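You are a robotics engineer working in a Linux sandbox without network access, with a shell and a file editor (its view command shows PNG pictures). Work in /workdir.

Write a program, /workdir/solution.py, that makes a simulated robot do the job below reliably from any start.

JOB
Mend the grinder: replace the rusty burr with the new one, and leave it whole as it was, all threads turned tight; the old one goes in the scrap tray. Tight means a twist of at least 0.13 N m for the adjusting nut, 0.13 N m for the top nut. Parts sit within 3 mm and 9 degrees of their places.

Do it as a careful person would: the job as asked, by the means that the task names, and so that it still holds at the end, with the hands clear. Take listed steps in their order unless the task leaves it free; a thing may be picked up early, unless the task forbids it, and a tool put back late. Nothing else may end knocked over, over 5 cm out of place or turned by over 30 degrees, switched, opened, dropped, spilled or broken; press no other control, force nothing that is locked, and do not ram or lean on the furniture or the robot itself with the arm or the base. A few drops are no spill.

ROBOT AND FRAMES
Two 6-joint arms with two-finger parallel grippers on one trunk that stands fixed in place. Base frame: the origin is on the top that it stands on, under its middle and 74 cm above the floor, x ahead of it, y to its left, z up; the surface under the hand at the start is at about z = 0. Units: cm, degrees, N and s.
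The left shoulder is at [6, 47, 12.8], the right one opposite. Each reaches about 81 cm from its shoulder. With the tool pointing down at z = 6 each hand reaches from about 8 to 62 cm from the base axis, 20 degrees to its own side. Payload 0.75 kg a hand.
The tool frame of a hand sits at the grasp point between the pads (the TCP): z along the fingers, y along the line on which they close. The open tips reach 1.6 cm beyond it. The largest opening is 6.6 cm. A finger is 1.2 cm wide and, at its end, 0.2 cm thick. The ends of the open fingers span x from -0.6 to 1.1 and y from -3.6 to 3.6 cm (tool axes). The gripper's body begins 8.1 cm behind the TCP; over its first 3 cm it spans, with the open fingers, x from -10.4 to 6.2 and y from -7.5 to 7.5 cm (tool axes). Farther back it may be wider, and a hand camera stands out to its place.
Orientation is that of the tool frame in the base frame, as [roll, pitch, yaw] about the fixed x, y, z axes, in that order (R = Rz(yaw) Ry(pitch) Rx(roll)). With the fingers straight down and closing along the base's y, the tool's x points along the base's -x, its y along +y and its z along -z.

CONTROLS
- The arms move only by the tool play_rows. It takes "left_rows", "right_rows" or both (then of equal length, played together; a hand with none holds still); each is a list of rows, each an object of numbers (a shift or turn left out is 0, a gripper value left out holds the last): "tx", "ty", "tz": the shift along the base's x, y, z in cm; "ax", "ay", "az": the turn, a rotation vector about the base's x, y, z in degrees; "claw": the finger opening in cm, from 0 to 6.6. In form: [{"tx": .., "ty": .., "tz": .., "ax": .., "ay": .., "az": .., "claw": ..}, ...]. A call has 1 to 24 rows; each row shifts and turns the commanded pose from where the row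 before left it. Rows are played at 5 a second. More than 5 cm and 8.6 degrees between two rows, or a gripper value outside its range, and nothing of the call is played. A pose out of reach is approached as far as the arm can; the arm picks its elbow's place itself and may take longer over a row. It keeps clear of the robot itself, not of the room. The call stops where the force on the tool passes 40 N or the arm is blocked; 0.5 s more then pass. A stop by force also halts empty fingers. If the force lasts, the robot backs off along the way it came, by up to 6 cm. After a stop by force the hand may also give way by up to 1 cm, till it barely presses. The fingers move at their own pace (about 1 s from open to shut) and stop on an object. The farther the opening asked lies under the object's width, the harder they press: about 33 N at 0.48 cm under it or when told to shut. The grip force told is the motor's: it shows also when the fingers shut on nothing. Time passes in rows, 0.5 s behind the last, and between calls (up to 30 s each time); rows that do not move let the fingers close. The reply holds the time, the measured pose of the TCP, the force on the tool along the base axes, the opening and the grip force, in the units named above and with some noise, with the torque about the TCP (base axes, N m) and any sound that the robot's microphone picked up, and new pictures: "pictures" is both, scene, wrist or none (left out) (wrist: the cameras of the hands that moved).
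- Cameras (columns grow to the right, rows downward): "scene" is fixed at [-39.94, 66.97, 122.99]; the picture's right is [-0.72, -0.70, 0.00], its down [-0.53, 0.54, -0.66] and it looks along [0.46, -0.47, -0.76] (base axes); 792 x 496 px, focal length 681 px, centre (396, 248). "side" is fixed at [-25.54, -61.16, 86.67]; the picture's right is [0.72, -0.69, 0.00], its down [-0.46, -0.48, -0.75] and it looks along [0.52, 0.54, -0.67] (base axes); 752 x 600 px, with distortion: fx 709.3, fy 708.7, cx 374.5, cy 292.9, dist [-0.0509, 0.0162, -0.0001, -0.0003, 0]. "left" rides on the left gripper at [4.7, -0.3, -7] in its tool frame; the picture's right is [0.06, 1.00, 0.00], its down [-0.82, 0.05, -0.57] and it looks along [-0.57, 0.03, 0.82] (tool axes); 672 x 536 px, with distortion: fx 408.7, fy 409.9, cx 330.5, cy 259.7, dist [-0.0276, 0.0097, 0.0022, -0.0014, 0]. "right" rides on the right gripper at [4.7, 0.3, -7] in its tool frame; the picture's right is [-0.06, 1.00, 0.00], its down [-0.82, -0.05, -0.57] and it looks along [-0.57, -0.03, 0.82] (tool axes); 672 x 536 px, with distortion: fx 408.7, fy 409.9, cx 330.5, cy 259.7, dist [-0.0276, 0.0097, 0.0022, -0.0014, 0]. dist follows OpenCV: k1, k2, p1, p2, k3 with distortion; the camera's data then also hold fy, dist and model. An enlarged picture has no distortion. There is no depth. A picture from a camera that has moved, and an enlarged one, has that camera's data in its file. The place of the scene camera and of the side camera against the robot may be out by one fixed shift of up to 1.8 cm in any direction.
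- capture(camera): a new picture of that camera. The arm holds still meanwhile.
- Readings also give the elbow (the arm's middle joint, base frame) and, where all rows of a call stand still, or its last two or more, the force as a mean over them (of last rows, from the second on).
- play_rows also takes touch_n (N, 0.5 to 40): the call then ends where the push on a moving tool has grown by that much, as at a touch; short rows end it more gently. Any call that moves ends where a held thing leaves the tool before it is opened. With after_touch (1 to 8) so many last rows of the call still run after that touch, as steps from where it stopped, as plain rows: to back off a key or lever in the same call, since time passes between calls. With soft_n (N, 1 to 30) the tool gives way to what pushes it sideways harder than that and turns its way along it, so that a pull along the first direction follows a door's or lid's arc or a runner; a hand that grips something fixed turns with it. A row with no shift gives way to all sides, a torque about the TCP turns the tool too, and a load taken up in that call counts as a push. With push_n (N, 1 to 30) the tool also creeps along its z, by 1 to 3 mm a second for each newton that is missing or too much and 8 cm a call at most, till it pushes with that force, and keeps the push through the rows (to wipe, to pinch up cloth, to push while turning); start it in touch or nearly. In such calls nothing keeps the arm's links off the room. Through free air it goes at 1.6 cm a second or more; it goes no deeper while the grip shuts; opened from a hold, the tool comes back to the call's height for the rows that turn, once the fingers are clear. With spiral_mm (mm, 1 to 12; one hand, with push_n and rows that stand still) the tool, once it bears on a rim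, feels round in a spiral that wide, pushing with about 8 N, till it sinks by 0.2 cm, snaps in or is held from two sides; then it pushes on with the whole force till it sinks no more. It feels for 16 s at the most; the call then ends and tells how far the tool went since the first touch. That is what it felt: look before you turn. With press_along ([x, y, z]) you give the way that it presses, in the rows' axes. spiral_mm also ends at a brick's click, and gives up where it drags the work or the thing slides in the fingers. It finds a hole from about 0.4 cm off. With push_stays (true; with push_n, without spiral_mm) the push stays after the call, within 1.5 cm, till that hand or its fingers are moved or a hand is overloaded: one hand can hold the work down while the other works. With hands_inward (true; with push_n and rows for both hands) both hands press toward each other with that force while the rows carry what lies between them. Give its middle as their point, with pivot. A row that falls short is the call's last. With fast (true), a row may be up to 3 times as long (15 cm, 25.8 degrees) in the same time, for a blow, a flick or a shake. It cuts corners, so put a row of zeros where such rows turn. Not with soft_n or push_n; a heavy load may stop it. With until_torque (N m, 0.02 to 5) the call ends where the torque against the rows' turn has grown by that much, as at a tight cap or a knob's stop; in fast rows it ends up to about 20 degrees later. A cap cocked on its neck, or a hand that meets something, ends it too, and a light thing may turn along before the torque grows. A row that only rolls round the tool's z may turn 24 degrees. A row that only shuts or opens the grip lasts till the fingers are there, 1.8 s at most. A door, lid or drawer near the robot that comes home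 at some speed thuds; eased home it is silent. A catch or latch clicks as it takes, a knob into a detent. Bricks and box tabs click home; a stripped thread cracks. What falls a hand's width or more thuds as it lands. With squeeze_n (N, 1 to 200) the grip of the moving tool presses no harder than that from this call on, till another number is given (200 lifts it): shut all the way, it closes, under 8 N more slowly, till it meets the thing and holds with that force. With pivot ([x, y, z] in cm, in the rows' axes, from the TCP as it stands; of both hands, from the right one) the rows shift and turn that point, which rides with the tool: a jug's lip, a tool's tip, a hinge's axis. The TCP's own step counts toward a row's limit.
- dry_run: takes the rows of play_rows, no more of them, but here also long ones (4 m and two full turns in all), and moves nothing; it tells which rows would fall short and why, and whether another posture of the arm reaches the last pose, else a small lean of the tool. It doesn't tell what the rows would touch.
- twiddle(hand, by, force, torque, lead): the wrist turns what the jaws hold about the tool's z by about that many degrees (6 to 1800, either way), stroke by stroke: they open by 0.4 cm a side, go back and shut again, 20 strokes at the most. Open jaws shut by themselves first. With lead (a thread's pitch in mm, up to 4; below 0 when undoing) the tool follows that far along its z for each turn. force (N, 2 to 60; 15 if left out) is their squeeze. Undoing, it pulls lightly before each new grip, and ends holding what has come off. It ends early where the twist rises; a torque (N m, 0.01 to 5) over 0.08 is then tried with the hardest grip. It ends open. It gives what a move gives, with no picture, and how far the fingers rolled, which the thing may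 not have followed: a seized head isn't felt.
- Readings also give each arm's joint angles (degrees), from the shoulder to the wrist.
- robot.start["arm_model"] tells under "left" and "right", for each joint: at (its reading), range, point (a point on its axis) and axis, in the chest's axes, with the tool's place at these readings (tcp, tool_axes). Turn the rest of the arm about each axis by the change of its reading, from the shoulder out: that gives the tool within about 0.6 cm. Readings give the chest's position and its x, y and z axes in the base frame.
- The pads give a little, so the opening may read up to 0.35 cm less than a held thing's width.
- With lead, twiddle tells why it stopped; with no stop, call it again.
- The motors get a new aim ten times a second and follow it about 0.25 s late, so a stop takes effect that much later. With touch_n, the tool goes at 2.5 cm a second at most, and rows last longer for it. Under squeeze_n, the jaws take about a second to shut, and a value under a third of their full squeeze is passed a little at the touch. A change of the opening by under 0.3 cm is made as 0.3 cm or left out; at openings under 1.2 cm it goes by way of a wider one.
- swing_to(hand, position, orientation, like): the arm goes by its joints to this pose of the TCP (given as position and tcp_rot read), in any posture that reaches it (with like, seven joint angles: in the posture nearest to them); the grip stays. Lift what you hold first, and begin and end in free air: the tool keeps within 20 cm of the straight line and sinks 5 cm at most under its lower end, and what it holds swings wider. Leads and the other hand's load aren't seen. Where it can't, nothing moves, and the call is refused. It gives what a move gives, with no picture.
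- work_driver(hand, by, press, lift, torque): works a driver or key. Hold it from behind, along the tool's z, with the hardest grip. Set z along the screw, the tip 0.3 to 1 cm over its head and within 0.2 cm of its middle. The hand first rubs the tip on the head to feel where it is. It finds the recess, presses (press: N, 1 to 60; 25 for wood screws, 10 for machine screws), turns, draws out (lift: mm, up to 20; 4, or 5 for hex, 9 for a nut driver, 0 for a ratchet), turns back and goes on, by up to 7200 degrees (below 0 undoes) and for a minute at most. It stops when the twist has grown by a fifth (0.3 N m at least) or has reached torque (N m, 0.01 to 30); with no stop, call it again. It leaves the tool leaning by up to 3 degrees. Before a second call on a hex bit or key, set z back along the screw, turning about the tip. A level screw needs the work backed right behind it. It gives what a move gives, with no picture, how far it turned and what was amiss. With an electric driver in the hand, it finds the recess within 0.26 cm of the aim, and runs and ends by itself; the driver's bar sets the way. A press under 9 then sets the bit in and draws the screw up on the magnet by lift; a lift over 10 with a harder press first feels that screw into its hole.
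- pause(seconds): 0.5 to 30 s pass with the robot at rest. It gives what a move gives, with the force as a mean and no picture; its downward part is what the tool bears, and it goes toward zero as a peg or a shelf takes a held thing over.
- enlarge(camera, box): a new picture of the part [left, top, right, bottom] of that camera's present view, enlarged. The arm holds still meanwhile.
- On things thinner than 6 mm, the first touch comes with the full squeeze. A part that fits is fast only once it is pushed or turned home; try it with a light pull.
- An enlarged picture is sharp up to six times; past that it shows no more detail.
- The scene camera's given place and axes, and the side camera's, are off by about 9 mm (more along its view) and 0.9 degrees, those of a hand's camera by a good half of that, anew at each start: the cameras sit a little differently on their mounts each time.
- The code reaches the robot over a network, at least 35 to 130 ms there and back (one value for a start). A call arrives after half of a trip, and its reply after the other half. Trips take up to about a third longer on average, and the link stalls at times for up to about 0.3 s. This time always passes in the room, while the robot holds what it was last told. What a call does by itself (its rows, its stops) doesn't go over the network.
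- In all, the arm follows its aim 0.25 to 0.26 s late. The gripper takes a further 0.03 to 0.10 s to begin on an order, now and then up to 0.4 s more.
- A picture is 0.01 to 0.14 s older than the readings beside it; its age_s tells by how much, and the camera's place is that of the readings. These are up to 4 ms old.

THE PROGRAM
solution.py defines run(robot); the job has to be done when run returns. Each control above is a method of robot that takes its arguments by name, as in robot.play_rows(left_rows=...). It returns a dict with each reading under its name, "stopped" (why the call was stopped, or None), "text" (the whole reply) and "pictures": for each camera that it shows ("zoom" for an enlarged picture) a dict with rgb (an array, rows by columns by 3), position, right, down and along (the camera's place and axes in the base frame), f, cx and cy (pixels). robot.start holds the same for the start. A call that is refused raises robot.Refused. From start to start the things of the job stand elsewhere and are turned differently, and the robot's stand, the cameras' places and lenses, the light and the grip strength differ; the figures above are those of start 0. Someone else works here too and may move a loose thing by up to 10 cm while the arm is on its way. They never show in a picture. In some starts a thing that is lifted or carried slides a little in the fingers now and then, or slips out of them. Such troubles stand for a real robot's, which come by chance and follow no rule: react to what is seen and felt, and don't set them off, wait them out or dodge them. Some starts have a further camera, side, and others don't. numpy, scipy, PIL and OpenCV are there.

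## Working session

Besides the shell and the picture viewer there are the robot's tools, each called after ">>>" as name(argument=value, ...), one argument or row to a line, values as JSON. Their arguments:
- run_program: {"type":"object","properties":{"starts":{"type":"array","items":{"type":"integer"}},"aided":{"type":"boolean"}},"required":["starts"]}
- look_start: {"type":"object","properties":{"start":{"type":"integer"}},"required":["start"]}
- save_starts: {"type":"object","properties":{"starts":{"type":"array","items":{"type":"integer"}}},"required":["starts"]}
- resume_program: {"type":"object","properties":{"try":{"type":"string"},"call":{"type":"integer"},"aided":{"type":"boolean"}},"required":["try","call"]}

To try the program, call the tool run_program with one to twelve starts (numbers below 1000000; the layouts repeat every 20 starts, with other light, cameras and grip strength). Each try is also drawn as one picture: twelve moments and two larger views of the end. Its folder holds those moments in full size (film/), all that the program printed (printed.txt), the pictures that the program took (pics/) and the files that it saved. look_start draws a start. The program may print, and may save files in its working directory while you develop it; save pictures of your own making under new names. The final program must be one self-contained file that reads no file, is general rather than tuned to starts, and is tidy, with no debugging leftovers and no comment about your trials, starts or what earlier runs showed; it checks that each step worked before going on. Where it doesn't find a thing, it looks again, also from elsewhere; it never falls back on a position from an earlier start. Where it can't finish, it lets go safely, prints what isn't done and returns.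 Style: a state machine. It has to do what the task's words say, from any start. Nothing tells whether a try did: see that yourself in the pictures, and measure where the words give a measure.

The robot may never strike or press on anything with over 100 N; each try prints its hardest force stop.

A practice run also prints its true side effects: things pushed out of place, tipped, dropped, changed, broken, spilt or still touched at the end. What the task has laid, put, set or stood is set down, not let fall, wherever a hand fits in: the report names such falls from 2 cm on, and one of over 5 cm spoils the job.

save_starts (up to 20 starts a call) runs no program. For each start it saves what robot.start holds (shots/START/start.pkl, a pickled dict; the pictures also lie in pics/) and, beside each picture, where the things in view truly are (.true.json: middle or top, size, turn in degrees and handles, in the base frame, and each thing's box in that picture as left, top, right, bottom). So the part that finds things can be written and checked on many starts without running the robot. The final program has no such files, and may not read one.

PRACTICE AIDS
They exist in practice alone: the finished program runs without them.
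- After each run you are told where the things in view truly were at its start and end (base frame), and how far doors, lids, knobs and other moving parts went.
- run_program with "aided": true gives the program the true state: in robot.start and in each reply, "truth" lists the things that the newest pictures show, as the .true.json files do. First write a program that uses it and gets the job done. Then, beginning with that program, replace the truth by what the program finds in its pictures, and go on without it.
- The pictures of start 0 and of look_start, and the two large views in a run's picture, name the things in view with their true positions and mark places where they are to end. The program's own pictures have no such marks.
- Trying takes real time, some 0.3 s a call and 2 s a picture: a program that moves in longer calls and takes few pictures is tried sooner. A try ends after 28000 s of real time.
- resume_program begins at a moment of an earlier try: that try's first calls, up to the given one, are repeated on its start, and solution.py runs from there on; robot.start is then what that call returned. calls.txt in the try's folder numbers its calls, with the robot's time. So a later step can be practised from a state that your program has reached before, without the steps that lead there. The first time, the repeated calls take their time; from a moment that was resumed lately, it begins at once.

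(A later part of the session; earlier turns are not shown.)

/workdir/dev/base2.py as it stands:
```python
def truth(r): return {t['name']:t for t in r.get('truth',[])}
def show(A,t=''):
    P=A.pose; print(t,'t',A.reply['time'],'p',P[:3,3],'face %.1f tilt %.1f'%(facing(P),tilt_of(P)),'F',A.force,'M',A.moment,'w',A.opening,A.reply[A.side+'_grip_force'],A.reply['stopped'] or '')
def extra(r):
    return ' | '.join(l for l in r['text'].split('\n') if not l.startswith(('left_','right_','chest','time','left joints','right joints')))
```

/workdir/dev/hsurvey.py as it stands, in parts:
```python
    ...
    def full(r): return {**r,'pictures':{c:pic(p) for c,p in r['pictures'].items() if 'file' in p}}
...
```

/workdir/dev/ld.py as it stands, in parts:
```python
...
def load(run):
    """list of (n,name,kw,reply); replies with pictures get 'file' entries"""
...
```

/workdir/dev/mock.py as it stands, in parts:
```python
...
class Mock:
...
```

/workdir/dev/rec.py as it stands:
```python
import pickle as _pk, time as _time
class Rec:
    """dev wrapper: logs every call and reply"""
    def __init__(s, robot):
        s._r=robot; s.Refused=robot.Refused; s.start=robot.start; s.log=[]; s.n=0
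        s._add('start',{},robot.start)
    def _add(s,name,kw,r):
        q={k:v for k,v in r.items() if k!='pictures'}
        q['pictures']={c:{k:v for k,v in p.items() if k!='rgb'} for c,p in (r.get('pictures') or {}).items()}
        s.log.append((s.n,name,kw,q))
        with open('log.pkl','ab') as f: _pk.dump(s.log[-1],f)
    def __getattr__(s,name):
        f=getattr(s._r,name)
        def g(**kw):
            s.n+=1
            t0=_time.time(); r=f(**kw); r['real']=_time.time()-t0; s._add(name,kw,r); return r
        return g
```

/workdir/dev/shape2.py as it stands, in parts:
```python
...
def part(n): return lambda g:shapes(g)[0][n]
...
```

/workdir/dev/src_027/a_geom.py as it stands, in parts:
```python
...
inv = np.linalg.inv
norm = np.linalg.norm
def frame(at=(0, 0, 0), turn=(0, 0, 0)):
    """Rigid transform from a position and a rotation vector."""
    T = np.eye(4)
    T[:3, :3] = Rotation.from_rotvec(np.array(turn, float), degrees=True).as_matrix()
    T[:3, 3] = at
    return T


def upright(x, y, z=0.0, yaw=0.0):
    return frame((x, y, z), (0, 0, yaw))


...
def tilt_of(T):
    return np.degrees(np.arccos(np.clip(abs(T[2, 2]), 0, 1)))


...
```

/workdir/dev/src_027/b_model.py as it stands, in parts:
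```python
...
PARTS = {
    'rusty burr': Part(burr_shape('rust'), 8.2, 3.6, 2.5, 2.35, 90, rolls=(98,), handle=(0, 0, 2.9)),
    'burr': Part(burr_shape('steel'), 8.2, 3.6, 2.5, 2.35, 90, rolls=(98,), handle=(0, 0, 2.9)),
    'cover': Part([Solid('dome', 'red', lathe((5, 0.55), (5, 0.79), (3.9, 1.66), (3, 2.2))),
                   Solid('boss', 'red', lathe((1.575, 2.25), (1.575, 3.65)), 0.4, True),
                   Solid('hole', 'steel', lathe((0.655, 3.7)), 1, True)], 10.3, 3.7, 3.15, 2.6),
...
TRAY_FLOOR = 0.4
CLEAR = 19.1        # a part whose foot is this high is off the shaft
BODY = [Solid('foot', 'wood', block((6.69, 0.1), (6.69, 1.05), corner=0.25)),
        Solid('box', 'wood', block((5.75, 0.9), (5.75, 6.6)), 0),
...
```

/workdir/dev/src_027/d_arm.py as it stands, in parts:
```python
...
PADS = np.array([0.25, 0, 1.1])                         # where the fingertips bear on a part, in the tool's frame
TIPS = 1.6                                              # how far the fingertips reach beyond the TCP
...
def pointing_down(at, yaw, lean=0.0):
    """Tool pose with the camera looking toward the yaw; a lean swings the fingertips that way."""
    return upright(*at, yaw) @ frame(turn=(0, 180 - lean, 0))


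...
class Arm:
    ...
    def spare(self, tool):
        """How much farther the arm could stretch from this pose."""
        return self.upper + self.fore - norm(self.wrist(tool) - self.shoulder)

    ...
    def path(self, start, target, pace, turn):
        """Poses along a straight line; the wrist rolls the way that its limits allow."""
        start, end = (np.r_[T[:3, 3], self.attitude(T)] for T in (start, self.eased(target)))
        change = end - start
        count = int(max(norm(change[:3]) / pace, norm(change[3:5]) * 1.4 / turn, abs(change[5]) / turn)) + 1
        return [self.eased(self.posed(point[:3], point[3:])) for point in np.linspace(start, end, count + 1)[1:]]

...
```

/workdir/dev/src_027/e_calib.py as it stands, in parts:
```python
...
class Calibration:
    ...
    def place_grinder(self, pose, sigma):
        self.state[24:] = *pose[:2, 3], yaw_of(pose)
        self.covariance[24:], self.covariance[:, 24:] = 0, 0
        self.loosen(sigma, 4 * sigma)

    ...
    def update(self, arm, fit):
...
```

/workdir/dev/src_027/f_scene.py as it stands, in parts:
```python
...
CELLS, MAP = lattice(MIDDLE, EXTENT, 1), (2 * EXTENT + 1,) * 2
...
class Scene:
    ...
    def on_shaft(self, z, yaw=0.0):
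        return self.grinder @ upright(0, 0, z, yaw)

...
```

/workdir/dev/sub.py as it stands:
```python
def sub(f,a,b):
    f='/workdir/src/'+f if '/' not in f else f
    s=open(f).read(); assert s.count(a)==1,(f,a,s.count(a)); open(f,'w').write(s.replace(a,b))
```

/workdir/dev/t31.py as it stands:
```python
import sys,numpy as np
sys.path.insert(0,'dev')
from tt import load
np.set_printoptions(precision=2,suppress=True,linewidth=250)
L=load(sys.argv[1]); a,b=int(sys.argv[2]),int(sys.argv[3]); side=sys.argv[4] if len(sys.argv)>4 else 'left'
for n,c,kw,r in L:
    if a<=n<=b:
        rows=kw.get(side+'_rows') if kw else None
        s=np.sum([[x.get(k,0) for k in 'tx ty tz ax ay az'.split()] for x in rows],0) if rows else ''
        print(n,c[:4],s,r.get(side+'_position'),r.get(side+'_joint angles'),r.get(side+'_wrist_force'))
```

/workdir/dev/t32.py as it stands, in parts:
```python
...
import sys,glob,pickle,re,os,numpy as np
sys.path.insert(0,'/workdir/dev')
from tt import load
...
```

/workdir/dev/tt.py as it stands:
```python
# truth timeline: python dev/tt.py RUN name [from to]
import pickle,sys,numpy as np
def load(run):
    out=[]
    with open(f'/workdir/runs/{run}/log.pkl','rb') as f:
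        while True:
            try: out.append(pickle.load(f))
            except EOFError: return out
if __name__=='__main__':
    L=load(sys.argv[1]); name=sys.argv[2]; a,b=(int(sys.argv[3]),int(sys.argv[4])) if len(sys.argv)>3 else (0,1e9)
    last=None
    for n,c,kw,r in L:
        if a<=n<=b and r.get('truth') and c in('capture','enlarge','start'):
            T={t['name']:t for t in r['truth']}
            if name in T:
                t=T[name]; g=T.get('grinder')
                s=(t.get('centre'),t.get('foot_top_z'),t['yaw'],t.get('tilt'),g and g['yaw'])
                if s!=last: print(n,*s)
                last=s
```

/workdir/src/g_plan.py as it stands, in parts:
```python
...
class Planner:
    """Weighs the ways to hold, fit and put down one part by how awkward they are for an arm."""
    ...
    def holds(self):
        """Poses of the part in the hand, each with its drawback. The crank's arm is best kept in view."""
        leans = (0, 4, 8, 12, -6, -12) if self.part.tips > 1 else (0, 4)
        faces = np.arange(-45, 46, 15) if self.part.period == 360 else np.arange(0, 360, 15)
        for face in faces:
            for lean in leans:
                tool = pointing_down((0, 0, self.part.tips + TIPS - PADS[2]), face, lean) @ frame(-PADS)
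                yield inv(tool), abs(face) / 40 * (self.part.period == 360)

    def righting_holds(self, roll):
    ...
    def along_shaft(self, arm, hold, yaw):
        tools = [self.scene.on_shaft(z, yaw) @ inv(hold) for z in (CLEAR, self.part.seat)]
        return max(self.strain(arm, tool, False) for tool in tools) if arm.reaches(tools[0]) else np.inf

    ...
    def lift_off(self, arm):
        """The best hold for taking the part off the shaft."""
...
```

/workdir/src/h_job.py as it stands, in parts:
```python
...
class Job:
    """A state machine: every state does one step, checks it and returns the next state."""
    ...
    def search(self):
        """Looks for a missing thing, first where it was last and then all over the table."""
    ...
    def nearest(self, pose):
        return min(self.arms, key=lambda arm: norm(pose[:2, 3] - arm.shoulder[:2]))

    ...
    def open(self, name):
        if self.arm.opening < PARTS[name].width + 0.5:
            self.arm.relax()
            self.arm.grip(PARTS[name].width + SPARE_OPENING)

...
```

```bash
cd /workdir && python dev/t31.py 027_start314 820 880 left | cut -c1-170; grep -n "^ 8[0-9][0-9]" runs/027_start314/log.txt | grep -E "sight|settle" | cut -c1-140
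```

```text
820 play [  -0.04    0.08   -0.62  -16.42  -17.43 -319.12] [22.37, 15.42, 16.29] [59.7, -0.1, 0.0, 102.8, 5.3, 76.3, -159.6] [2.1, -1.2, 0.9]
821 play [ 0.24 -0.02  0.1  -1.04 -0.96  0.84] [22.37, 15.42, 16.29] [59.7, -0.1, 0.0, 102.8, 5.3, 76.3, -159.8] [0.4, 2.5, 3.1]
822 play [0 0 0 0 0 0] [22.51, 15.25, 16.29] [59.7, -0.1, 0.0, 102.8, 5.3, 75.7, -159.8] [2.6, -2.4, 0.9]
823 play [  0.15  -0.16   0.01   9.14  26.84 318.68] [22.46, 15.01, 16.52] [59.8, 0.1, 0.0, 102.2, 5.5, 76.0, 159.7] [0.9, -1.8, 0.3]
824 capt  None None None
825 play [ 0.1   0.11 -0.17  1.92  1.2  -0.27] [22.48, 15.35, 16.34] [59.5, 0.9, 0.0, 101.6, 5.5, 77.8, 159.9] [-1.9, 3.2, -0.9]
826 play [0 0 0 0 0 0] [22.39, 15.29, 16.3] [59.7, 1.1, 0.0, 101.4, 5.5, 78.0, 159.9] [-2.5, 3.2, -0.1]
827 play [-0.22 -0.07 -0.35 -0.23 -0.04 -0.18] [22.39, 15.29, 16.3] [59.7, 1.1, 0.0, 101.4, 5.5, 78.0, 159.8] [-2.8, 4.3, 3.0]
828 play [ 0.    0.   -0.   -0.15 -0.16 -2.99] [22.39, 15.28, 16.29] [59.7, 1.0, 0.0, 101.5, 5.5, 77.8, 157.0] [-0.5, 2.1, 6.8]
829 play [ 0.    0.   -0.   -0.15 -0.16 -2.99] [22.38, 15.28, 16.29] [59.7, 1.0, 0.0, 101.5, 5.6, 77.8, 153.9] [-2.0, 4.5, 3.3]
830 play [ 0.    0.   -0.   -0.15 -0.16 -2.99] [22.38, 15.28, 16.29] [59.7, 1.0, 0.0, 101.5, 5.5, 77.8, 151.5] [-2.5, 3.5, 0.5]
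831 play [ 0.    0.   -0.   -0.41 -0.44 -7.98] [22.36, 15.28, 16.29] [59.7, 1.0, 0.0, 101.5, 5.5, 77.8, 143.7] [-1.9, 3.8, 3.5]
832 play [ 0.    0.   -0.   -0.41 -0.44 -7.98] [22.34, 15.28, 16.28] [59.8, 1.0, 0.0, 101.6, 5.5, 77.8, 135.7] [-2.9, 5.2, 5.3]
833 play [ 0.   -0.   -0.   -0.41 -0.44 -7.98] [22.32, 15.27, 16.29] [59.8, 1.1, 0.0, 101.4, 5.4, 78.0, 127.8] [-4.1, 5.2, 2.7]
834 play [ 0.   -0.   -0.   -0.41 -0.44 -7.98] [22.3, 15.28, 16.28] [59.9, 1.1, 0.0, 101.4, 5.3, 78.1, 120.0] [-2.6, 4.3, 1.4]
835 play [ 0.   -0.   -0.   -0.41 -0.44 -7.98] [22.28, 15.29, 16.28] [60.0, 1.1, 0.0, 101.4, 5.2, 78.1, 112.0] [-3.2, 4.9, 2.4]
836 play [ 0.   -0.   -0.   -0.15 -0.16 -2.99] [22.28, 15.3, 16.27] [60.0, 1.1, 0.0, 101.4, 5.2, 78.1, 108.7] [-2.3, 3.6, 2.0]
837 play [ 0.   -0.   -0.   -0.15 -0.16 -2.99] [22.27, 15.29, 16.25] [60.2, 1.1, 0.0, 101.4, 4.8, 78.2, 106.1] [-2.5, 5.9, 1.7]
838 play [ 0.   -0.   -0.   -0.15 -0.16 -2.99] [22.27, 15.29, 16.25] [60.2, 1.1, 0.0, 101.4, 4.8, 78.2, 103.3] [-2.9, 5.3, 2.3]
839 play [ 0.   -0.   -0.   -0.41 -0.44 -7.98] [22.26, 15.3, 16.24] [60.3, 1.2, 0.0, 101.4, 4.7, 78.3, 95.4] [-3.1, 5.9, 3.3]
840 play [ 0.   -0.    0.   -0.41 -0.44 -7.98] [22.25, 15.31, 16.23] [60.4, 1.2, 0.0, 101.4, 4.5, 78.4, 87.6] [-3.7, 6.9, 1.2]
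841 play [ 0.   -0.    0.   -0.41 -0.44 -7.98] [22.23, 15.32, 16.22] [60.5, 1.2, 0.0, 101.3, 4.3, 78.4, 79.7] [-3.6, 6.4, 2.8]
842 play [ 0.   -0.    0.   -0.41 -0.44 -7.98] [22.23, 15.33, 16.21] [60.6, 1.2, 0.0, 101.3, 4.1, 78.4, 72.0] [-4.0, 6.7, 2.8]
843 play [ 0.   -0.    0.   -0.41 -0.44 -7.98] [22.24, 15.33, 16.21] [60.7, 1.2, 0.0, 101.3, 4.0, 78.4, 64.1] [-4.0, 7.8, 3.7]
844 play [ 0.   -0.    0.   -0.41 -0.44 -7.98] [22.25, 15.34, 16.21] [60.7, 1.2, 0.0, 101.3, 3.9, 78.4, 56.2] [-2.6, 6.7, 6.7]
845 play [ 0.   -0.    0.   -0.41 -0.44 -7.98] [22.26, 15.34, 16.22] [60.7, 1.2, 0.0, 101.3, 3.8, 78.4, 48.3] [-2.8, 7.1, 8.3]
846 play [-0.   -0.    0.   -0.41 -0.44 -7.98] [22.29, 15.32, 16.23] [60.8, 1.2, 0.0, 101.3, 3.7, 78.3, 40.4] [-1.7, 5.0, 8.8]
847 play [-0.   -0.    0.   -0.41 -0.44 -7.98] [22.32, 15.3, 16.25] [60.9, 1.1, 0.0, 101.3, 3.4, 78.2, 32.5] [-2.1, 5.6, 8.5]
848 play [-0.   -0.    0.   -0.41 -0.44 -7.98] [22.7, 15.32, 16.21] [60.6, 1.1, 0.0, 101.4, 3.0, 77.6, 24.2] [1.2, 3.6, 2.1]
849 play [-0.   -0.    0.   -0.41 -0.44 -7.98] [22.75, 15.34, 16.2] [60.6, 1.1, 0.0, 101.5, 2.8, 77.5, 16.7] [1.5, 3.6, 3.1]
850 play [-0.   -0.    0.   -0.41 -0.44 -7.98] [22.77, 15.37, 16.18] [60.5, 1.1, 0.0, 101.5, 2.8, 77.4, 8.6] [2.6, 0.6, 6.0]
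851 play [-0.   -0.    0.   -0.41 -0.44 -7.98] [22.78, 15.37, 16.18] [60.5, 1.1, 0.0, 101.5, 2.8, 77.4, 0.7] [1.2, 3.0, 5.0]
852 play [-0.   -0.    0.   -0.41 -0.44 -7.98] [22.8, 15.38, 16.17] [60.5, 0.9, 0.0, 101.8, 2.8, 77.1, -7.6] [2.3, 2.6, 7.6]
853 play [-0.   -0.    0.   -0.41 -0.44 -7.98] [22.82, 15.38, 16.17] [60.4, 0.9, 0.0, 101.8, 2.9, 77.0, -15.9] [2.3, 2.1, 3.5]
854 play [-0.   -0.    0.   -0.41 -0.44 -7.98] [22.87, 15.37, 16.18] [60.4, 0.7, 0.0, 102.0, 2.9, 76.6, -23.8] [2.6, 0.8, 6.8]
855 play [-0.   -0.    0.   -0.41 -0.44 -7.98] [22.89, 15.37, 16.18] [60.3, 0.7, 0.0, 102.1, 2.9, 76.6, -31.7] [3.5, 0.7, 7.4]
856 play [-0.   -0.    0.   -0.41 -0.44 -7.98] [22.9, 15.37, 16.17] [60.3, 0.5, 0.0, 102.3, 2.9, 76.3, -40.1] [2.8, 0.3, 6.4]
857 play [-0.    0.    0.   -0.41 -0.44 -7.98] [22.91, 15.37, 16.17] [60.3, 0.4, 0.0, 102.4, 3.0, 76.1, -48.0] [3.2, 1.8, 6.2]
858 play [-0.    0.    0.   -0.41 -0.44 -7.98] [22.9, 15.38, 16.18] [60.3, 0.4, 0.0, 102.4, 3.0, 75.9, -55.9] [3.7, 1.7, 8.3]
859 play [-0.    0.    0.   -0.41 -0.44 -7.98] [22.91, 15.38, 16.17] [60.2, 0.3, 0.0, 102.6, 3.0, 75.8, -64.1] [3.5, -0.5, 7.0]
860 play [-0.    0.    0.   -0.41 -0.44 -7.98] [22.93, 15.37, 16.17] [60.1, 0.2, 0.0, 102.7, 3.2, 75.5, -72.6] [3.9, -1.6, 4.9]
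861 play [-0.    0.    0.   -0.41 -0.44 -7.98] [22.93, 15.36, 16.17] [60.0, 0.1, 0.0, 102.8, 3.3, 75.3, -80.2] [5.1, -1.9, 7.7]
862 play [-0.    0.   -0.   -0.41 -0.44 -7.98] [22.95, 15.35, 16.18] [59.9, 0.1, 0.0, 102.8, 3.6, 75.3, -88.6] [3.1, -1.4, 0.2]
863 play [-0.    0.   -0.   -0.41 -0.44 -7.98] [22.97, 15.33, 16.18] [59.8, 0.1, 0.0, 102.8, 3.8, 75.2, -96.9] [2.8, 0.3, 4.3]
864 play [-0.    0.   -0.   -0.41 -0.44 -7.98] [22.98, 15.31, 16.18] [59.6, 0.1, 0.0, 102.8, 4.0, 75.2, -105.2] [3.9, -1.0, 3.3]
865 play [-0.    0.   -0.   -0.41 -0.44 -7.98] [22.98, 15.3, 16.18] [59.6, 0.1, 0.0, 102.8, 4.1, 75.1, -113.1] [3.6, -1.5, 0.8]
866 play [-0.    0.   -0.   -0.41 -0.44 -7.98] [22.99, 15.28, 16.19] [59.5, 0.1, 0.0, 102.8, 4.4, 75.1, -120.9] [4.2, -2.3, 0.8]
867 play [-0.    0.   -0.   -0.41 -0.44 -7.98] [22.98, 15.27, 16.19] [59.5, 0.1, 0.0, 102.8, 4.4, 75.1, -128.9] [5.0, -3.2, 0.3]
868 play [ 0.    0.   -0.   -0.41 -0.44 -7.98] [22.97, 15.27, 16.18] [59.4, 0.1, 0.0, 102.8, 4.5, 75.1, -137.2] [4.4, -1.4, 0.4]
869 play [ 0.    0.   -0.   -0.41 -0.44 -7.98] [22.98, 15.26, 16.18] [59.3, 0.1, 0.0, 102.8, 4.8, 75.1, -145.4] [2.3, -1.3, 0.1]
870 play [ 0.    0.   -0.   -0.41 -0.44 -7.98] [22.97, 15.25, 16.17] [59.2, 0.1, 0.0, 102.8, 4.9, 75.1, -153.5] [3.4, -0.6, -0.3]
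871 play [ 0.    0.   -0.   -0.41 -0.44 -7.98] [22.96, 15.27, 16.17] [59.2, 0.2, 0.0, 102.8, 5.0, 75.2, -161.7] [4.0, -0.5, -0.1]
872 play [ 0.57 -0.01  0.37 -1.73 -1.53  0.95] [22.97, 15.3, 16.16] [59.1, 0.0, 0.0, 103.0, 5.0, 75.0, -161.8] [1.0, -0.4, 3.5]
873 play [0 0 0 0 0 0] [23.05, 15.12, 16.13] [59.2, 0.0, 0.0, 103.0, 5.0, 74.3, -161.8] [2.4, -3.6, 0.3]
874 play [  0.09  -0.15  -0.03   4.16  30.82 320.38] [23.02, 14.86, 16.27] [59.4, 0.2, 0.0, 102.5, 5.2, 74.4, 159.5] [1.8, -2.8, 0.4]
875 capt  None None None
876 play [ 0.11  0.15 -0.19  2.76  1.78 -0.48] [22.9, 15.18, 16.18] [59.2, 1.5, 0.0, 101.1, 5.2, 77.5, 159.8] [-2.2, 3.0, -1.3]
877 play [-0.09  0.32  0.46 -0.68 -0.37 -0.4 ] [23.06, 15.28, 16.2] [58.9, 1.6, 0.0, 101.0, 5.2, 77.6, 159.0] [2.1, -1.7, 0.3]
878 play [-0.18 -0.2  -0.11  0.12  0.09 -0.34] [23.04, 15.27, 16.2] [59.0, 1.5, 0.0, 101.1, 5.2, 77.6, 159.0] [1.9, -2.7, -0.1]
879 play [0 0 0 0 0 0] [22.97, 15.23, 16.2] [59.0, 1.5, 0.0, 101.0, 5.3, 77.6, 159.0] [1.2, -3.2, -0.2]
880 play [ 0.09 -0.06 -0.59  0.1   0.18  0.35] [22.97, 15.22, 16.19] [59.0, 1.5, 0.0, 101.1, 5.3, 77.6, 159.0] [-0.5, 1.4, 6.2]
337: 804  792   sight d[ 0.02  0.    0.07 -0.01 -0.22 -0.47] 0.69/192 0.71/190
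339: 809  796   settle n5 miss [0.06 0.08 0.25] 
341: 815  806   sight d[ 0.09  0.16 -0.02  0.13 -0.03 -2.23] 0.63/204 0.75/199
343: 818  809   settle n3 miss [0.06 0.   0.75] 
345: 824  820   sight d[ 0.21  0.18 -0.    0.09 -0.04 -2.06] 0.67/211 0.74/210
347: 825  821   settle n1 miss [0.04 0.02 0.7 ] 
350: 875  862   sight d[ 0.36  0.4   0.    0.04 -0.03 -3.49] 0.42/221 0.80/219
352: 878  865   settle n3 miss [0.07 0.   0.14] 
```

```bash
cd /workdir && cat > dev/t36.py <<'E'
# grinder drift by state
import sys,glob,re,numpy as np
for d in sorted(glob.glob(f'/workdir/runs/{sys.argv[1]}_*')):
    last=None; out=[]; first=None
    for l in open(d+'/log.txt'):
        m=re.search(r'-- (\w+) .*T\[\[([-\d.]+), ([-\d.]+)\] z\S* y([-\d.]+)',l)
        if m:
            p=np.array([float(x) for x in m.groups()[1:]])
            if first is None: first=p
            if last is not None and (np.hypot(*(p-last)[:2])>0.25 or abs((p-last)[2])>1.5): out.append('%s %.1f/%.0f'%(m.group(1),np.hypot(*(p-last)[:2]),(p-last)[2]))
            last=p
    print(d[-3:],'at',first[:2],'total %.1f/%.0f'%(np.hypot(*(last-first)[:2]),(last-first)[2]),'|',', '.join(out))
E
python dev/t36.py 027; python dev/t36.py 026;  python dev/t36.py 025
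```

```text
300 at [15.9  7.7] total 0.7/2 | screw_on 0.8/1
301 at [29.5 10.5] total 0.0/0 | 
303 at [27.2 11.2] total 0.2/0 | 
304 at [21.2 11.1] total 0.1/0 | 
305 at [21.6 11.5] total 0.3/2 | screw_on 0.3/2
307 at [16.4  1.1] total 0.1/-1 | 
308 at [34.2 -3.6] total 0.0/0 | 
309 at [18.9 16.6] total 0.1/1 | 
310 at [30.7  4.9] total 0.1/0 | 
313 at [ 13.7 -11.7] total 0.1/0 | 
314 at [21.7 15. ] total 1.5/-11 | screw_on 1.5/-10
318 at [30.6  5.4] total 0.2/-1 | 
202 at [30.6 10.3] total 0.3/2 | screw_on 0.3/2
203 at [27.2 11.2] total 0.2/-2 | screw_on 0.1/-3
205 at [21.6 11.5] total 0.2/1 | 
206 at [26.   5.3] total 0.6/3 | screw_on 0.6/3
210 at [30.7  4.9] total 0.8/-1 | unscrew 0.5/1, screw_on 0.3/-2
211 at [24.7  8.1] total 0.1/-5 | screw_on 0.2/-6
212 at [16.8 12.5] total 0.4/-2 | screw_on 0.3/-2
215 at [29.6 12. ] total 0.1/0 | 
216 at [17.4  5. ] total 0.1/0 | 
217 at [19.8 13. ] total 0.3/-2 | screw_on 0.2/-2
218 at [30.6  5.4] total 0.1/-2 | 
219 at [17.1  4.7] total 0.1/1 | 
105 at [21.6 11.5] total 0.1/0 | 
106 at [26.   5.3] total 0.0/0 | 
111 at [24.7  8.1] total 0.1/0 | 
112 at [16.8 12.5] total 0.0/0 | 
115 at [29.6 12. ] total 0.1/1 | 
116 at [17.4  5. ] total 0.0/0 | 
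```

```bash
cd /workdir && cat dev/sub.py && cat > /tmp/p1.py <<'E'
import sys; sys.path.insert(0,'/workdir/dev')
from sub import sub
# 1. reach
sub('g_plan.py','''        leans = (0, 4, 8, 12, -6, -12) if self.part.tips > 1 else (0, 4)
        faces = np.arange(-45, 46, 15) if self.part.period == 360 else np.arange(0, 360, 15)
        for face in faces:
            for lean in leans:
                tool = pointing_down((0, 0, self.part.tips + TIPS - PADS[2]), face, lean) @ frame(-PADS)
                yield inv(tool), abs(face) / 40 * (self.part.period == 360)
''','''        crank = self.name == 'crank'
        faces = np.arange(-45, 46, 15) if crank else np.arange(0, 360, 15)
        leans = (0, 4, 8, 12, -6, -12) if self.part.tips > 1 else (0, 4, -4, 7, -7) if crank else (0, 4)
        for face in faces:
            for lean in leans:
                tool = pointing_down((0, 0, self.part.tips + TIPS - PADS[2]), face, lean) @ frame(-PADS)
                yield inv(tool), crank * (abs(face) / 40 + (lean < 0 or lean > 4))
''')
sub('g_plan.py','''        tools = [self.scene.on_shaft(z, yaw) @ inv(hold) for z in (CLEAR, self.part.seat)]
''','''        tools = [self.scene.on_shaft(z, yaw) @ inv(hold) for z in (GUIDED, self.part.seat)]
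''')
sub('b_model.py','''CLEAR = 19.1        # a part whose foot is this high is off the shaft
''','''GUIDED = 18.2       # a part whose foot is under this height has to be in line with the shaft
CLEAR = 19.1        # and one whose foot is this high is off it
''')
E
python /tmp/p1.py; cat dev/allmock.sh dev/ms.sh; cat dev/e_drop.py; ls shots | tr '\n' ' '
```

```text
def sub(f,a,b):
    f='/workdir/src/'+f if '/' not in f else f
    s=open(f).read(); assert s.count(a)==1,(f,a,s.count(a)); open(f,'w').write(s.replace(a,b))
cd /workdir; mkdir -p v/mock
for s in "$@"; do echo $s; done | xargs -P2 -I{} sh -c 'timeout 900 python dev/mock.py {} > v/mock/{}.txt 2>&1'
cd /workdir; for s in "$@"; do echo "$s: $(grep -h "^park\|^pick_up.* burr\|^scrap" v/mock/$s.txt | sed -E 's/^(..)[a-z_]* +(.)[a-z]* +(...)[a-z ]*t=.*\[ *(-?[0-9]+)[.0-9]* +(-?[0-9]+).*tilt (.*)/\1\2:\3(\4,\5)\6/' | head -12 | tr '\n' ' ')"; grep -h "Trouble\|!!\|Error\|Not done" v/mock/$s.txt | head -3 | cut -c1-100; grep -c END v/mock/$s.txt | grep 0; done
# ---- dev experiment: lay parts on their sides and practise standing them up
class DropJob(Job):
    def __init__(s,robot):
        super().__init__(robot); s.rng=np.random.default_rng(int(abs(robot.start['left_position'][0])*1000+abs(robot.start['right_position'][1])*100))
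        s.ex='burr'; s.stage=0; s.result=[]
    @property
    def due(s): return s.ex
    def next(s,how):
        s.result.append((s.ex,how)); _log('##',how,s.ex,_truth(s.ex))
        s.ex={'burr':'top nut','top nut':'crank','crank':None}[s.ex]; s.stage=0; s.troubles=0
        return s.choose
    def finish(s): print(s.result)
    def choose(s):
        sc=s.scene
        if s.ex is None: return s.finish
        if s.troubles>8:
            if sc.held: print(s.result,'stuck'); return None
            sc.forget(s.ex); return s.next('FAILED')
        if sc.missing or sc.held or s.ex in sc.stack: return super().choose()
        return s.pick_up
    def carry(s):
        sc=s.scene; name=sc.held; arm=s.use(next(a for a in s.arms if a.hold is not None))
        if arm.pose[2,3]<20: arm.glide(raised(arm.pose,TRAVEL-arm.pose[2,3]))
        if s.stage>=2:
            if crosswise(arm.hold): return s.park
            s.park(); return s.next('OK')
        pl=Planner(sc,name); spots=lattice(MIDDLE,40,2); tree=cKDTree(sc.obstacles()[:,:2])
        spots=spots[(np.minimum(tree.query(spots)[0],sc.room_at(spots))>(11 if name=='crank' else 7))&(spots[:,0]>8)&(norm(spots-arm.shoulder[:2],axis=1)<48)]
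        for k in range(400):
            at=spots[s.rng.integers(len(spots))]
            if crosswise(arm.hold):
                lean=min(np.arange(-30,43),key=lambda l:abs((pointing_down((0,0,0),0,l)@arm.hold)[2,2]))
                R=pointing_down((0,0,0),s.rng.uniform(0,360),lean)
            else: R=arm.posed((*at,0),np.r_[68*heading(-90+s.rng.uniform(-30,30)),s.rng.choice([-90,90]) if name=='crank' else 0]); R[:3,3]=0
            pose=grounded(PARTS[name].shape,shifted(R@arm.hold,(*at,0))); T=pose@inv(arm.hold)
            T=raised(T,.3 if crosswise(arm.hold) else max(.5,(9.5 if name=='crank' else 6.5)-T[2,3]))
            b=arm.balls(T,5); low=b[b[:,2]-b[:,3]<22]
            if arm.spare(T)>3 and abs(arm.attitude(T)[2])<160 and (tree.query(low[:,:2])[0]-low[:,3]).min()>1 and sc.room_at(low).min()>3 and arm.allows(T): break
        else: s.stage+=1; _log('## no spot'); return s.choose
        arm.travel(raised(T,3)); arm.glide(T,1); name,pose=sc.let_go(arm); sc.lose(name,pose); s.stage+=1; s.troubles=0
        _log('## laid',name,at,'tilt %.0f'%np.degrees(np.arccos(pose[2,2])))
        arm.grip(6.6); arm.glide(raised(arm.pose,6))
        return s.choose
def run(robot):
    _T.f=open('log.txt','w'); _T.job=DropJob(Rec(robot)); _T.job.run()
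0 1 10 11 12 13 14 15 16 17 18 19 2 3 4 5 6 7 8 9 
```

```bash
cd /workdir && cat dev/mock.py; cat dev/t20.py dev/mk.sh
```

```text
"""cheap offline stand-in for the robot: python dev/mock.py START"""
import sys,glob,json,pickle,time,os
os.environ['OMP_NUM_THREADS']=os.environ['OPENBLAS_NUM_THREADS']='1'
exec('\n'.join(open(f).read() for f in sorted(glob.glob('/workdir/src/*.py'))))
cv2.setNumThreads(1); np.set_printoptions(precision=2,suppress=True,linewidth=200)
DROPS=eval(os.environ.get('DROPS','{}'))
class Mock:
    class Refused(Exception): pass
    def __init__(s,n):
        s.start=pickle.load(open(f'/workdir/shots/{n}/start.pkl','rb')); s.rng=np.random.default_rng(n); T={}
        for f in glob.glob(f'/workdir/shots/{n}/pics/*.true.json'): T.update({t['name']:t for t in json.load(open(f))['things']})
        s.G=upright(*T['top nut']['centre'][:2],0,T['grinder']['yaw'])
        s.P={k:s.G@upright(0,0,PARTS[k].seat) for k in ['rusty burr',*UPPER_PARTS]}
        s.P['burr']=upright(*T['burr']['centre'][:2],0,T['burr']['yaw']); s.P['tray']=upright(*T['boxmill scrap']['top'][:2],0,T['boxmill scrap']['yaw'])
        l=T.get('leaflet',dict(centre=[55,25],yaw=-90)); s.L=upright(*l['centre'][:2],0,l['yaw'])
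        s.leaf=Solid('leaf','white',apply(s.L,[(x,y,z) for x in(-21,21) for y,z in((-9.6,0),(9.6,0),(2,26.5))])); PAINT['white']=(200,200,195)
        s.leafpts=apply(s.L,[(x,-9.6+11.6*t,26.5*t) for x in np.linspace(-21,21,22) for t in np.linspace(0,1,14)])
        s.A={k:Arm(s,k) for k in('left','right')}; s.t=0; s.calls=0; s.pics=0; s.held=None; s.tw=0; s.warned=set(); s.wind={}
        for a in s.A.values():
            a.offsets=s.rng.normal(0,[.8,1,1.3,2,1.7,2.5]); a.nominal=a.mount; a.mount=a.mount@frame(s.rng.normal(0,.3,3),s.rng.normal(0,.3,3)); a.cmd=a.forward(a.aim); a.f=0; a.gf=0
    def axis(s,k): return norm((s.P[k]-s.G)[:2,3])<1
    def floor(s,k):
        p=inv(s.G)@s.P[k]; e=norm(p[:2,3]); part=PARTS[k]
        if e<1: return part.seat+part.thread if e<.12 and (not part.period or abs(wrap(yaw_of(p),90))<6) or p[2,3]<part.seat+part.thread+.5 else part.seat+part.thread+1.2
        return TRAY_FLOOR*(norm((s.P[k]-s.P['tray'])[:2,3])<5)
    def warn(s,k,t):
        if k not in s.warned: s.warned.add(k); print('   !!',k,t,'t=%.0f'%s.t)
    def reply(s,**x):
        r=dict(time=s.t,stopped=None,text='',pictures={}); s.calls+=1
        for k,a in s.A.items():
            T=a.forward(a.q); r.update({k+'_position':T[:3,3].tolist(),k+'_tcp_rot':Rotation.from_matrix(T[:3,:3]).as_euler('xyz',degrees=True).tolist(),k+'_joint angles':np.insert(a.q,2,0).tolist(),
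              k+'_wrist_force':[0,0,a.f],k+'_moment':[0,0,s.tw],k+'_opening':a.opening,k+'_grip_force':a.gf})
        return {**r,**x}
    def step(s,a,w):
        a.cmd=a.cmd.copy(); a.cmd[:3,:3]=frame(turn=[w.get(k,0) for k in('ax','ay','az')])[:3,:3]@a.cmd[:3,:3]; a.cmd[:3,3]+=[w.get(k,0) for k in('tx','ty','tz')]
        a.aim=a.solve(a.cmd,a.aim)
        return norm(twist_of(inv(a.cmd)@a.forward(a.aim)))<.05 and np.all((a.aim>a.limits[:,0])&(a.aim<a.limits[:,1]))
    def play_rows(s,left_rows=None,right_rows=None,**o):
        a=s.A['left' if left_rows else 'right']; rows=left_rows or right_rows; assert len(rows)<=24; s.t+=.5+.2*len(rows); s.tw=0
        for w in rows:
            if not s.step(a,w): return s.reply(text='out of reach')
            before=a.pose; a.q=np.clip(a.q,a.aim-BAND,a.aim+BAND); a.f=0
            if 'claw' in w:
                s.t+=1; a.opening=w['claw']; a.gf=0
                if s.held and s.held[0] is a:
                    k=s.held[1]; s.held=None
                    if s.P[k][2,2]<.99:
                        t=np.degrees(np.arccos(s.P[k][2,2])); r=0 if t<45 else abs(PARTS[k].rolls[0]); print('   tipped',k,round(t),'tool tilt',round(tilt_of(a.pose)))
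                        s.P[k]=upright(*s.P[k][:2,3],0,yaw_of(s.P[k]))@rolled(k,r)
                    elif k not in s.wind:
                        z=s.floor(k); d=s.P[k][2,3]-z; s.P[k]=upright(*s.P[k][:2,3],z,yaw_of(s.P[k]))
                        if d>.3: print('   !! fall',k,d)
                    if s.axis(k): s.P[k][:2,3]=s.G[:2,3]
                if s.wind.get('top nut',1)<0 and 'drag' not in s.warned: s.warned.add('drag'); s.P['crank']=s.G@upright(0,0,16,-5.5)
                p=apply(inv(s.G)@a.pose,PADS)
                if 2<w['claw']<3 and norm(p-(8.5,0,18.7))<1.5: s.P['crank']=s.G@upright(0,0,16,bearing(p)); print('   knob',p)
                if w['claw']==0:
                    a.gf=33; p=apply(a.pose,(.25,0,1.55))
                    for k,part in PARTS.items():
                        d=apply(inv(s.P[k]),p)
                        if norm(apply(a.pose,PADS)-apply(s.P[k],part.handle))<.4 if s.P[k][2,2]<.5 else norm(d[:2])<.8 and part.tips-.35<d[2]<part.tips+.5:
                            a.opening=part.width-.1; s.held=(a,k,inv(a.pose)@s.P[k])
                            if part.pitch and s.axis(k) and s.P[k][2,3]<part.seat+part.thread-.001: s.wind.setdefault(k,(s.P[k][2,3]-part.seat)/part.pitch*360)
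            if s.held and s.held[0] is a:
                k=s.held[1]; part=PARTS[k]; turn=wrap(facing(a.pose)-facing(before))
                if part.pitch and s.axis(k) and turn<-2 and s.P[k][2,3]<part.seat+part.thread+.05: s.wind.setdefault(k,part.thread/part.pitch*360)
                if k in s.wind:
                    s.wind[k]+=turn; s.tw=.04-.01*min(s.wind[k],0); s.P[k]=s.G@upright(0,0,part.seat+np.clip(s.wind[k]/360*part.pitch,0,part.thread))
                    if s.wind[k]>part.thread/part.pitch*360: del s.wind[k]; s.held=(a,k,inv(a.pose)@s.P[k])
                else:
                    P=a.pose@s.held[2]; s.P[k]=np.c_[P[:,:3],np.r_[P[:2,3],s.P[k][2:,3]]]; z=s.floor(k); d=z-P[2,3]
                    if P[2,2]<.99: d=(grounded(part.shape,P)-P)[2,3]
                    if k in DROPS and a.pose[2,3]>24 and not s.axis(k):
                        while True:
                            xy=s.G[:2,3]+s.rng.normal(0,14,2)
                            if xy[0]>0 and norm(xy-s.G[:2,3])>18 and norm(xy)>14 and xy[0]<38 and all(norm(xy-p[:2,3])>13 for p in s.P.values()): break
                        s.P[k]=upright(*xy,0,s.rng.uniform(0,360))@rolled(k,DROPS.pop(k)); s.held=None; a.opening=0; print('   dropped',k,xy)
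                        return s.reply(stopped='left the tool')
                    if d>0 and turn<8: a.f=50*d; a.q=a.solve(raised(a.pose,d),a.q+a.offsets)-a.offsets
                    s.P[k]=a.pose@s.held[2]
            B=a.balls(a.pose,a.opening); gap=(norm(B[:,None,:3]-s.leafpts,axis=2).min(1)-B[:,3]).min()
            if s.held and s.held[0] is a: gap=min(gap,cKDTree(s.leafpts).query(np.concatenate([x.points for x in placed(PARTS[s.held[1]].shape,s.P[s.held[1]])]))[0].min())
            if gap<1.5: s.warn('leaflet %d'%gap,a.pose[:3,3])
            C=[b.balls(b.pose,b.opening) for b in s.A.values() if b is not a][0]; gap=(norm(B[:,None,:3]-C[:,:3],axis=2)-B[:,3:]-C[:,3]).min()
            if gap<2: s.warn('arms %d'%gap,a.pose[:3,3])
        return s.reply()
    def dry_run(s,left_rows=None,right_rows=None):
        a=copy(s.A['left' if left_rows else 'right']); ok=all(s.step(a,w) for w in left_rows or right_rows)
        return dict(text='ok' if ok else 'would fall short')
    def swing_to(s,hand,**k): a=s.A[hand]; a.aim=a.q.copy(); a.cmd=a.forward(a.q); return s.reply()
    def capture(s,camera,box=None):
        a=s.A[camera]; k=1 if box is None else 672/(box[2]-box[0]); o=np.array(box[:2] if box else(0,0)); s.pics+=1
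        f=a.lens.f*k; c=(a.lens.centre+.5-o)*k; C=inv(a.camera); im=np.zeros((536,672,3),np.uint8); im[:]=PAINT['table']
        st={n:s.P[n][2,3] for n in sorted(PARTS,key=lambda n:s.P[n][2,3]) if s.axis(n)}; top=max([0]+[z+PARTS[n].height for n,z in st.items() if z<18.5])
        g=placed(BODY+shaft_above(0),s.G); cur=[]
        for n,z in st.items(): g+=placed(PARTS[n].shape,s.P[n])+(placed(shaft_above(z+PARTS[n].height),s.G) if n!='top nut' else [])
        bodies=[[s.leaf],placed(TRAY,s.P['tray'])]+[sorted(placed(PARTS[n].shape,s.P[n]),key=lambda x:x.points[:,2].max().round(3)) for n in PARTS if n not in st and s.P[n][2,3]<3]+[TRUNK[:2],g]
        bodies+=[placed(PARTS[n].shape,s.P[n]) for n in PARTS if n not in st and s.P[n][2,3]>=3]+[placed(fingers(a.opening),a.pose)]
        for b in bodies:
            for x in b:
                p=apply(C,x.points)
                if p[:,2].max()<.5: continue
                u=cv2.convexHull((f*p[:,:2]/np.maximum(p[:,2:],.3)+c-.5).clip(-2e4,2e4).astype(np.float32))[:,0]
                sh=dict(face=1.35,hole=.55,boss=1.3,plate=1.2,box=.8).get(x.name,1)
                cv2.fillConvexPoly(im,np.round(u*16).astype(np.int32),[min(255,v*sh) for v in PAINT[x.paint]],cv2.LINE_8,4)
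        im=cv2.GaussianBlur(im,(0,0),.8); R=a.forward(a.q)@a.nominal; s.last=im
        return s.reply(pictures={'zoom' if box else camera:dict(rgb=im,f=f,cx=c[0],cy=c[1],position=R[:3,3],right=R[:3,0],down=R[:3,1],along=R[:3,2])})
    def pause(s,seconds): s.t+=seconds; return s.reply()
    enlarge=capture
    def errors(s,k): return s.P[k]
if __name__=='__main__':
    M=Mock(int(sys.argv[1])); J=Job(M); t0=time.time()
    for n in 'survey search inspect unscrew lift_off fit_on screw_on straighten park scrap pick_up recover take_stock give_up'.split():
        def w(f=getattr(J,n),n=n):
            t=time.process_time(); h=J.scene.held
            try: return f()
            except Trouble: cv2.imwrite(f'/workdir/v/mock{sys.argv[1]}_{J.troubles}.png',M.last[:,:,::-1]); raise
            finally:
                k=h or J.scene.held or J.scene.top
                print('%-9s %-5s %-13s t=%4.0f cpu=%4.1f'%(n,J.arm.side,k,M.t,time.process_time()-t),M.P[k][:3,3] if k else '','roll %.0f tilt %.0f'%(J.arm.roll,tilt_of(J.arm.pose)),flush=True)
        setattr(J,n,w)
    J.run(); print('END calls',M.calls,'pics',M.pics,'sim %.0f'%M.t,'real %.0f'%(time.time()-t0),'troubles',J.troubles,{k:round(v) for k,v in M.wind.items()})
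# run the built solution.py on the mock
import sys; n=int(sys.argv[1])
exec(open('/workdir/dev/mock.py').read().split("if __name__")[0])
os.makedirs('/tmp/mk',exist_ok=True); os.chdir('/tmp/mk'); os.system('rm -f log.pkl')
ns={}; exec(open('/workdir/solution.py').read(),ns); ns['run'](Mock(n))
#!/bin/bash
# mk.sh eN
cd /workdir
cat src/[a-e]_*.py dev/rec.py dev/base2.py dev/$1.py > solution.py
python -m py_compile solution.py
```

```bash
cd /workdir && python - <<'E'
import glob,json,pickle,numpy as np
for n in range(20):
    T={}
    for f in glob.glob(f'shots/{n}/pics/*.true.json'): T.update({t['name']:t for t in json.load(open(f))['things']})
    s=pickle.load(open(f'shots/{n}/start.pkl','rb'))
    g=np.array(T['top nut']['centre'][:2]); l=T.get('leaflet',{})
    sh=[np.array(s['arm_model'][k]['point'][1][:2]) for k in('left','right')]
    print(n,g,T['grinder']['yaw'],'d %.0f %.0f'%tuple(np.linalg.norm(g-x) for x in sh),'burr',T['burr']['centre'][:2],'tray',T['boxmill scrap']['top'][:2],'leaf',l.get('centre',[0,0])[:2],l.get('yaw'))
E
```

```text
0 [16.2  7.6] -92.0 d 41 56 burr [11.8, -3.3] tray [14.9, -13.3] leaf [35.8, 32.9] -87.0
1 [29.7 10.7] -43.0 d 43 62 burr [33.4, -6.4] tray [35.0, -20.0] leaf [55.3, 27.4] -100.0
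2 [30.9 10.2] -103.0 d 44 62 burr [20.3, -1.6] tray [33.5, -12.2] leaf [58.4, 19.9] -96.0
3 [27.5 11.1] -105.0 d 42 62 burr [12.9, -10.0] tray [30.6, -9.0] leaf [53.7, 23.5] -108.0
4 [21.3 10.9] -152.0 d 39 60 burr [9.1, -4.2] tray [16.9, -16.1] leaf [47.9, 35.2] -97.0
5 [21.9 11.5] -104.0 d 39 61 burr [17.2, -12.3] tray [27.9, -11.3] leaf [52.0, 25.3] -98.0
6 [26.3  5.4] -78.0 d 46 56 burr [19.4, -29.6] tray [31.4, -12.1] leaf [54.7, 21.2] -86.0
7 [16.7  0.9] -131.0 d 47 49 burr [17.0, -19.6] tray [30.0, -20.0] leaf [47.4, 27.9] -97.0
8 [34.5 -3.6] -94.0 d 58 52 burr [24.2, -15.9] tray [35.0, -20.0] leaf [56.6, 40.6] -81.0
9 [19.1 16.4] -135.0 d 33 65 burr [30.0, -8.0] tray [25.0, -20.0] leaf [46.0, 25.9] -97.0
10 [31.   4.9] -107.0 d 49 58 burr [21.2, -11.2] tray [22.3, -23.0] leaf [56.5, 29.7] -85.0
11 [24.9  8. ] -119.0 d 43 58 burr [9.6, -7.2] tray [30.0, -20.0] leaf [59.1, 35.5] -81.0
12 [17.1 12.6] -73.0 d 36 61 burr [15.3, -5.7] tray [28.0, -11.8] leaf [50.2, 23.9] -99.0
13 [ 14.  -11.7] -82.0 d 59 36 burr [39.1, -13.9] tray [29.1, -27.0] leaf [51.7, 21.3] -78.0
14 [21.9 15.2] -53.0 d 36 64 burr [8.3, -1.8] tray [22.4, -4.9] leaf [52.2, 25.6] -100.0
15 [29.8 11.7] -141.0 d 43 63 burr [22.2, -15.7] tray [36.0, -12.2] leaf [61.8, 20.2] -86.0
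16 [17.6  4.7] -145.0 d 44 53 burr [14.6, -17.8] tray [30.0, -20.0] leaf [59.3, 26.5] -89.0
17 [20.  13.2] -50.0 d 37 62 burr [10.5, -11.7] tray [30.0, -20.0] leaf [57.4, 22.3] -86.0
18 [30.8  5.3] -104.0 d 49 58 burr [9.9, -9.3] tray [23.6, -13.8] leaf [0, 0] None
19 [17.3  4.6] -104.0 d 44 53 burr [25.6, -10.4] tray [30.0, -20.0] leaf [52.3, 36.2] -94.0
```

```bash
cd /workdir && cat > dev/t37.py <<'E'
# reach of the planner over grinder places
import sys
exec(open('/workdir/dev/mock.py').read().split("if __name__")[0])
M=Mock(0); J=Job(M); sc=J.scene; sc.room=np.full(len(CELLS),20.)
for x,y in [(34.5,-3.6),(33,0),(35,0.1),(35,-0.1),(37,0.1),(37,-.1),(39,-.1),(39,.1),(12,20),(12,-14)]:
    out=[]
    for yaw in (-160,-140,-122,-100,-80,-58,-35):
        sc.calibration.place_grinder(upright(x,y,0,yaw),3); arm=J.nearest(sc.grinder)
        p=Planner(sc,'crank')
        try: h=p.lift_off(arm); out.append('%4.1f/t%.0f'%(p.along_shaft(arm,h,0),tilt_of(h)))
        except Trouble: out.append('  ---  ')
    o=[]
    for n in PARTS:
        try: h=Planner(sc,n).lift_off(arm); o.append('%.0f'%tilt_of(h))
        except Trouble: o.append('X')
    print((x,y),arm.side,out,o,'nut spare %.1f'%arm.spare(pointing_down((x,y,18+.3+1.6),0)))
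E
python dev/t37.py
```

```text
(34.5, -3.6) right [' 1.2/t0', ' 1.2/t0', ' 1.2/t0', ' 1.3/t0', ' 1.1/t0', ' 0.9/t0', ' 0.7/t0'] ['4', '4', '4', '0', '0', '0', '0'] nut spare 2.0
(33, 0) left [' 2.3/t7', ' 1.8/t7', ' 1.8/t7', ' 1.7/t7', ' 1.6/t7', ' 1.6/t7', ' 1.6/t7'] ['8', '8', '8', 'X', 'X', '7', 'X'] nut spare -0.0
(35, 0.1) left [' 2.6/t7', '  ---  ', '  ---  ', '  ---  ', '  ---  ', '  ---  ', '  ---  '] ['12', '12', '12', 'X', 'X', 'X', 'X'] nut spare -0.8
(35, -0.1) right [' 2.6/t7', ' 2.7/t7', ' 2.6/t7', ' 2.6/t7', ' 2.6/t7', ' 2.6/t7', '  ---  '] ['12', '12', '12', 'X', 'X', 'X', 'X'] nut spare -0.8
(37, 0.1) left ['  ---  ', '  ---  ', '  ---  ', '  ---  ', '  ---  ', '  ---  ', '  ---  '] ['X', 'X', 'X', 'X', 'X', 'X', 'X'] nut spare -1.8
(37, -0.1) right ['  ---  ', '  ---  ', '  ---  ', '  ---  ', '  ---  ', '  ---  ', '  ---  '] ['X', 'X', 'X', 'X', 'X', 'X', 'X'] nut spare -1.8
(39, -0.1) right ['  ---  ', '  ---  ', '  ---  ', '  ---  ', '  ---  ', '  ---  ', '  ---  '] ['X', 'X', 'X', 'X', 'X', 'X', 'X'] nut spare -2.8
(39, 0.1) left ['  ---  ', '  ---  ', '  ---  ', '  ---  ', '  ---  ', '  ---  ', '  ---  '] ['X', 'X', 'X', 'X', 'X', 'X', 'X'] nut spare -2.8
(12, 20) left [' 0.3/t0', ' 0.2/t0', ' 0.1/t0', ' 0.0/t0', ' 0.0/t0', ' 0.0/t0', ' 0.1/t0'] ['0', '0', '0', '0', '0', '0', '0'] nut spare 21.9
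(12, -14) right [' 0.6/t0', ' 0.8/t0', ' 1.0/t0', ' 0.9/t0', ' 1.0/t0', ' 0.7/t0', ' 0.5/t0'] ['0', '0', '0', '0', '0', '0', '0'] nut spare 17.5
```

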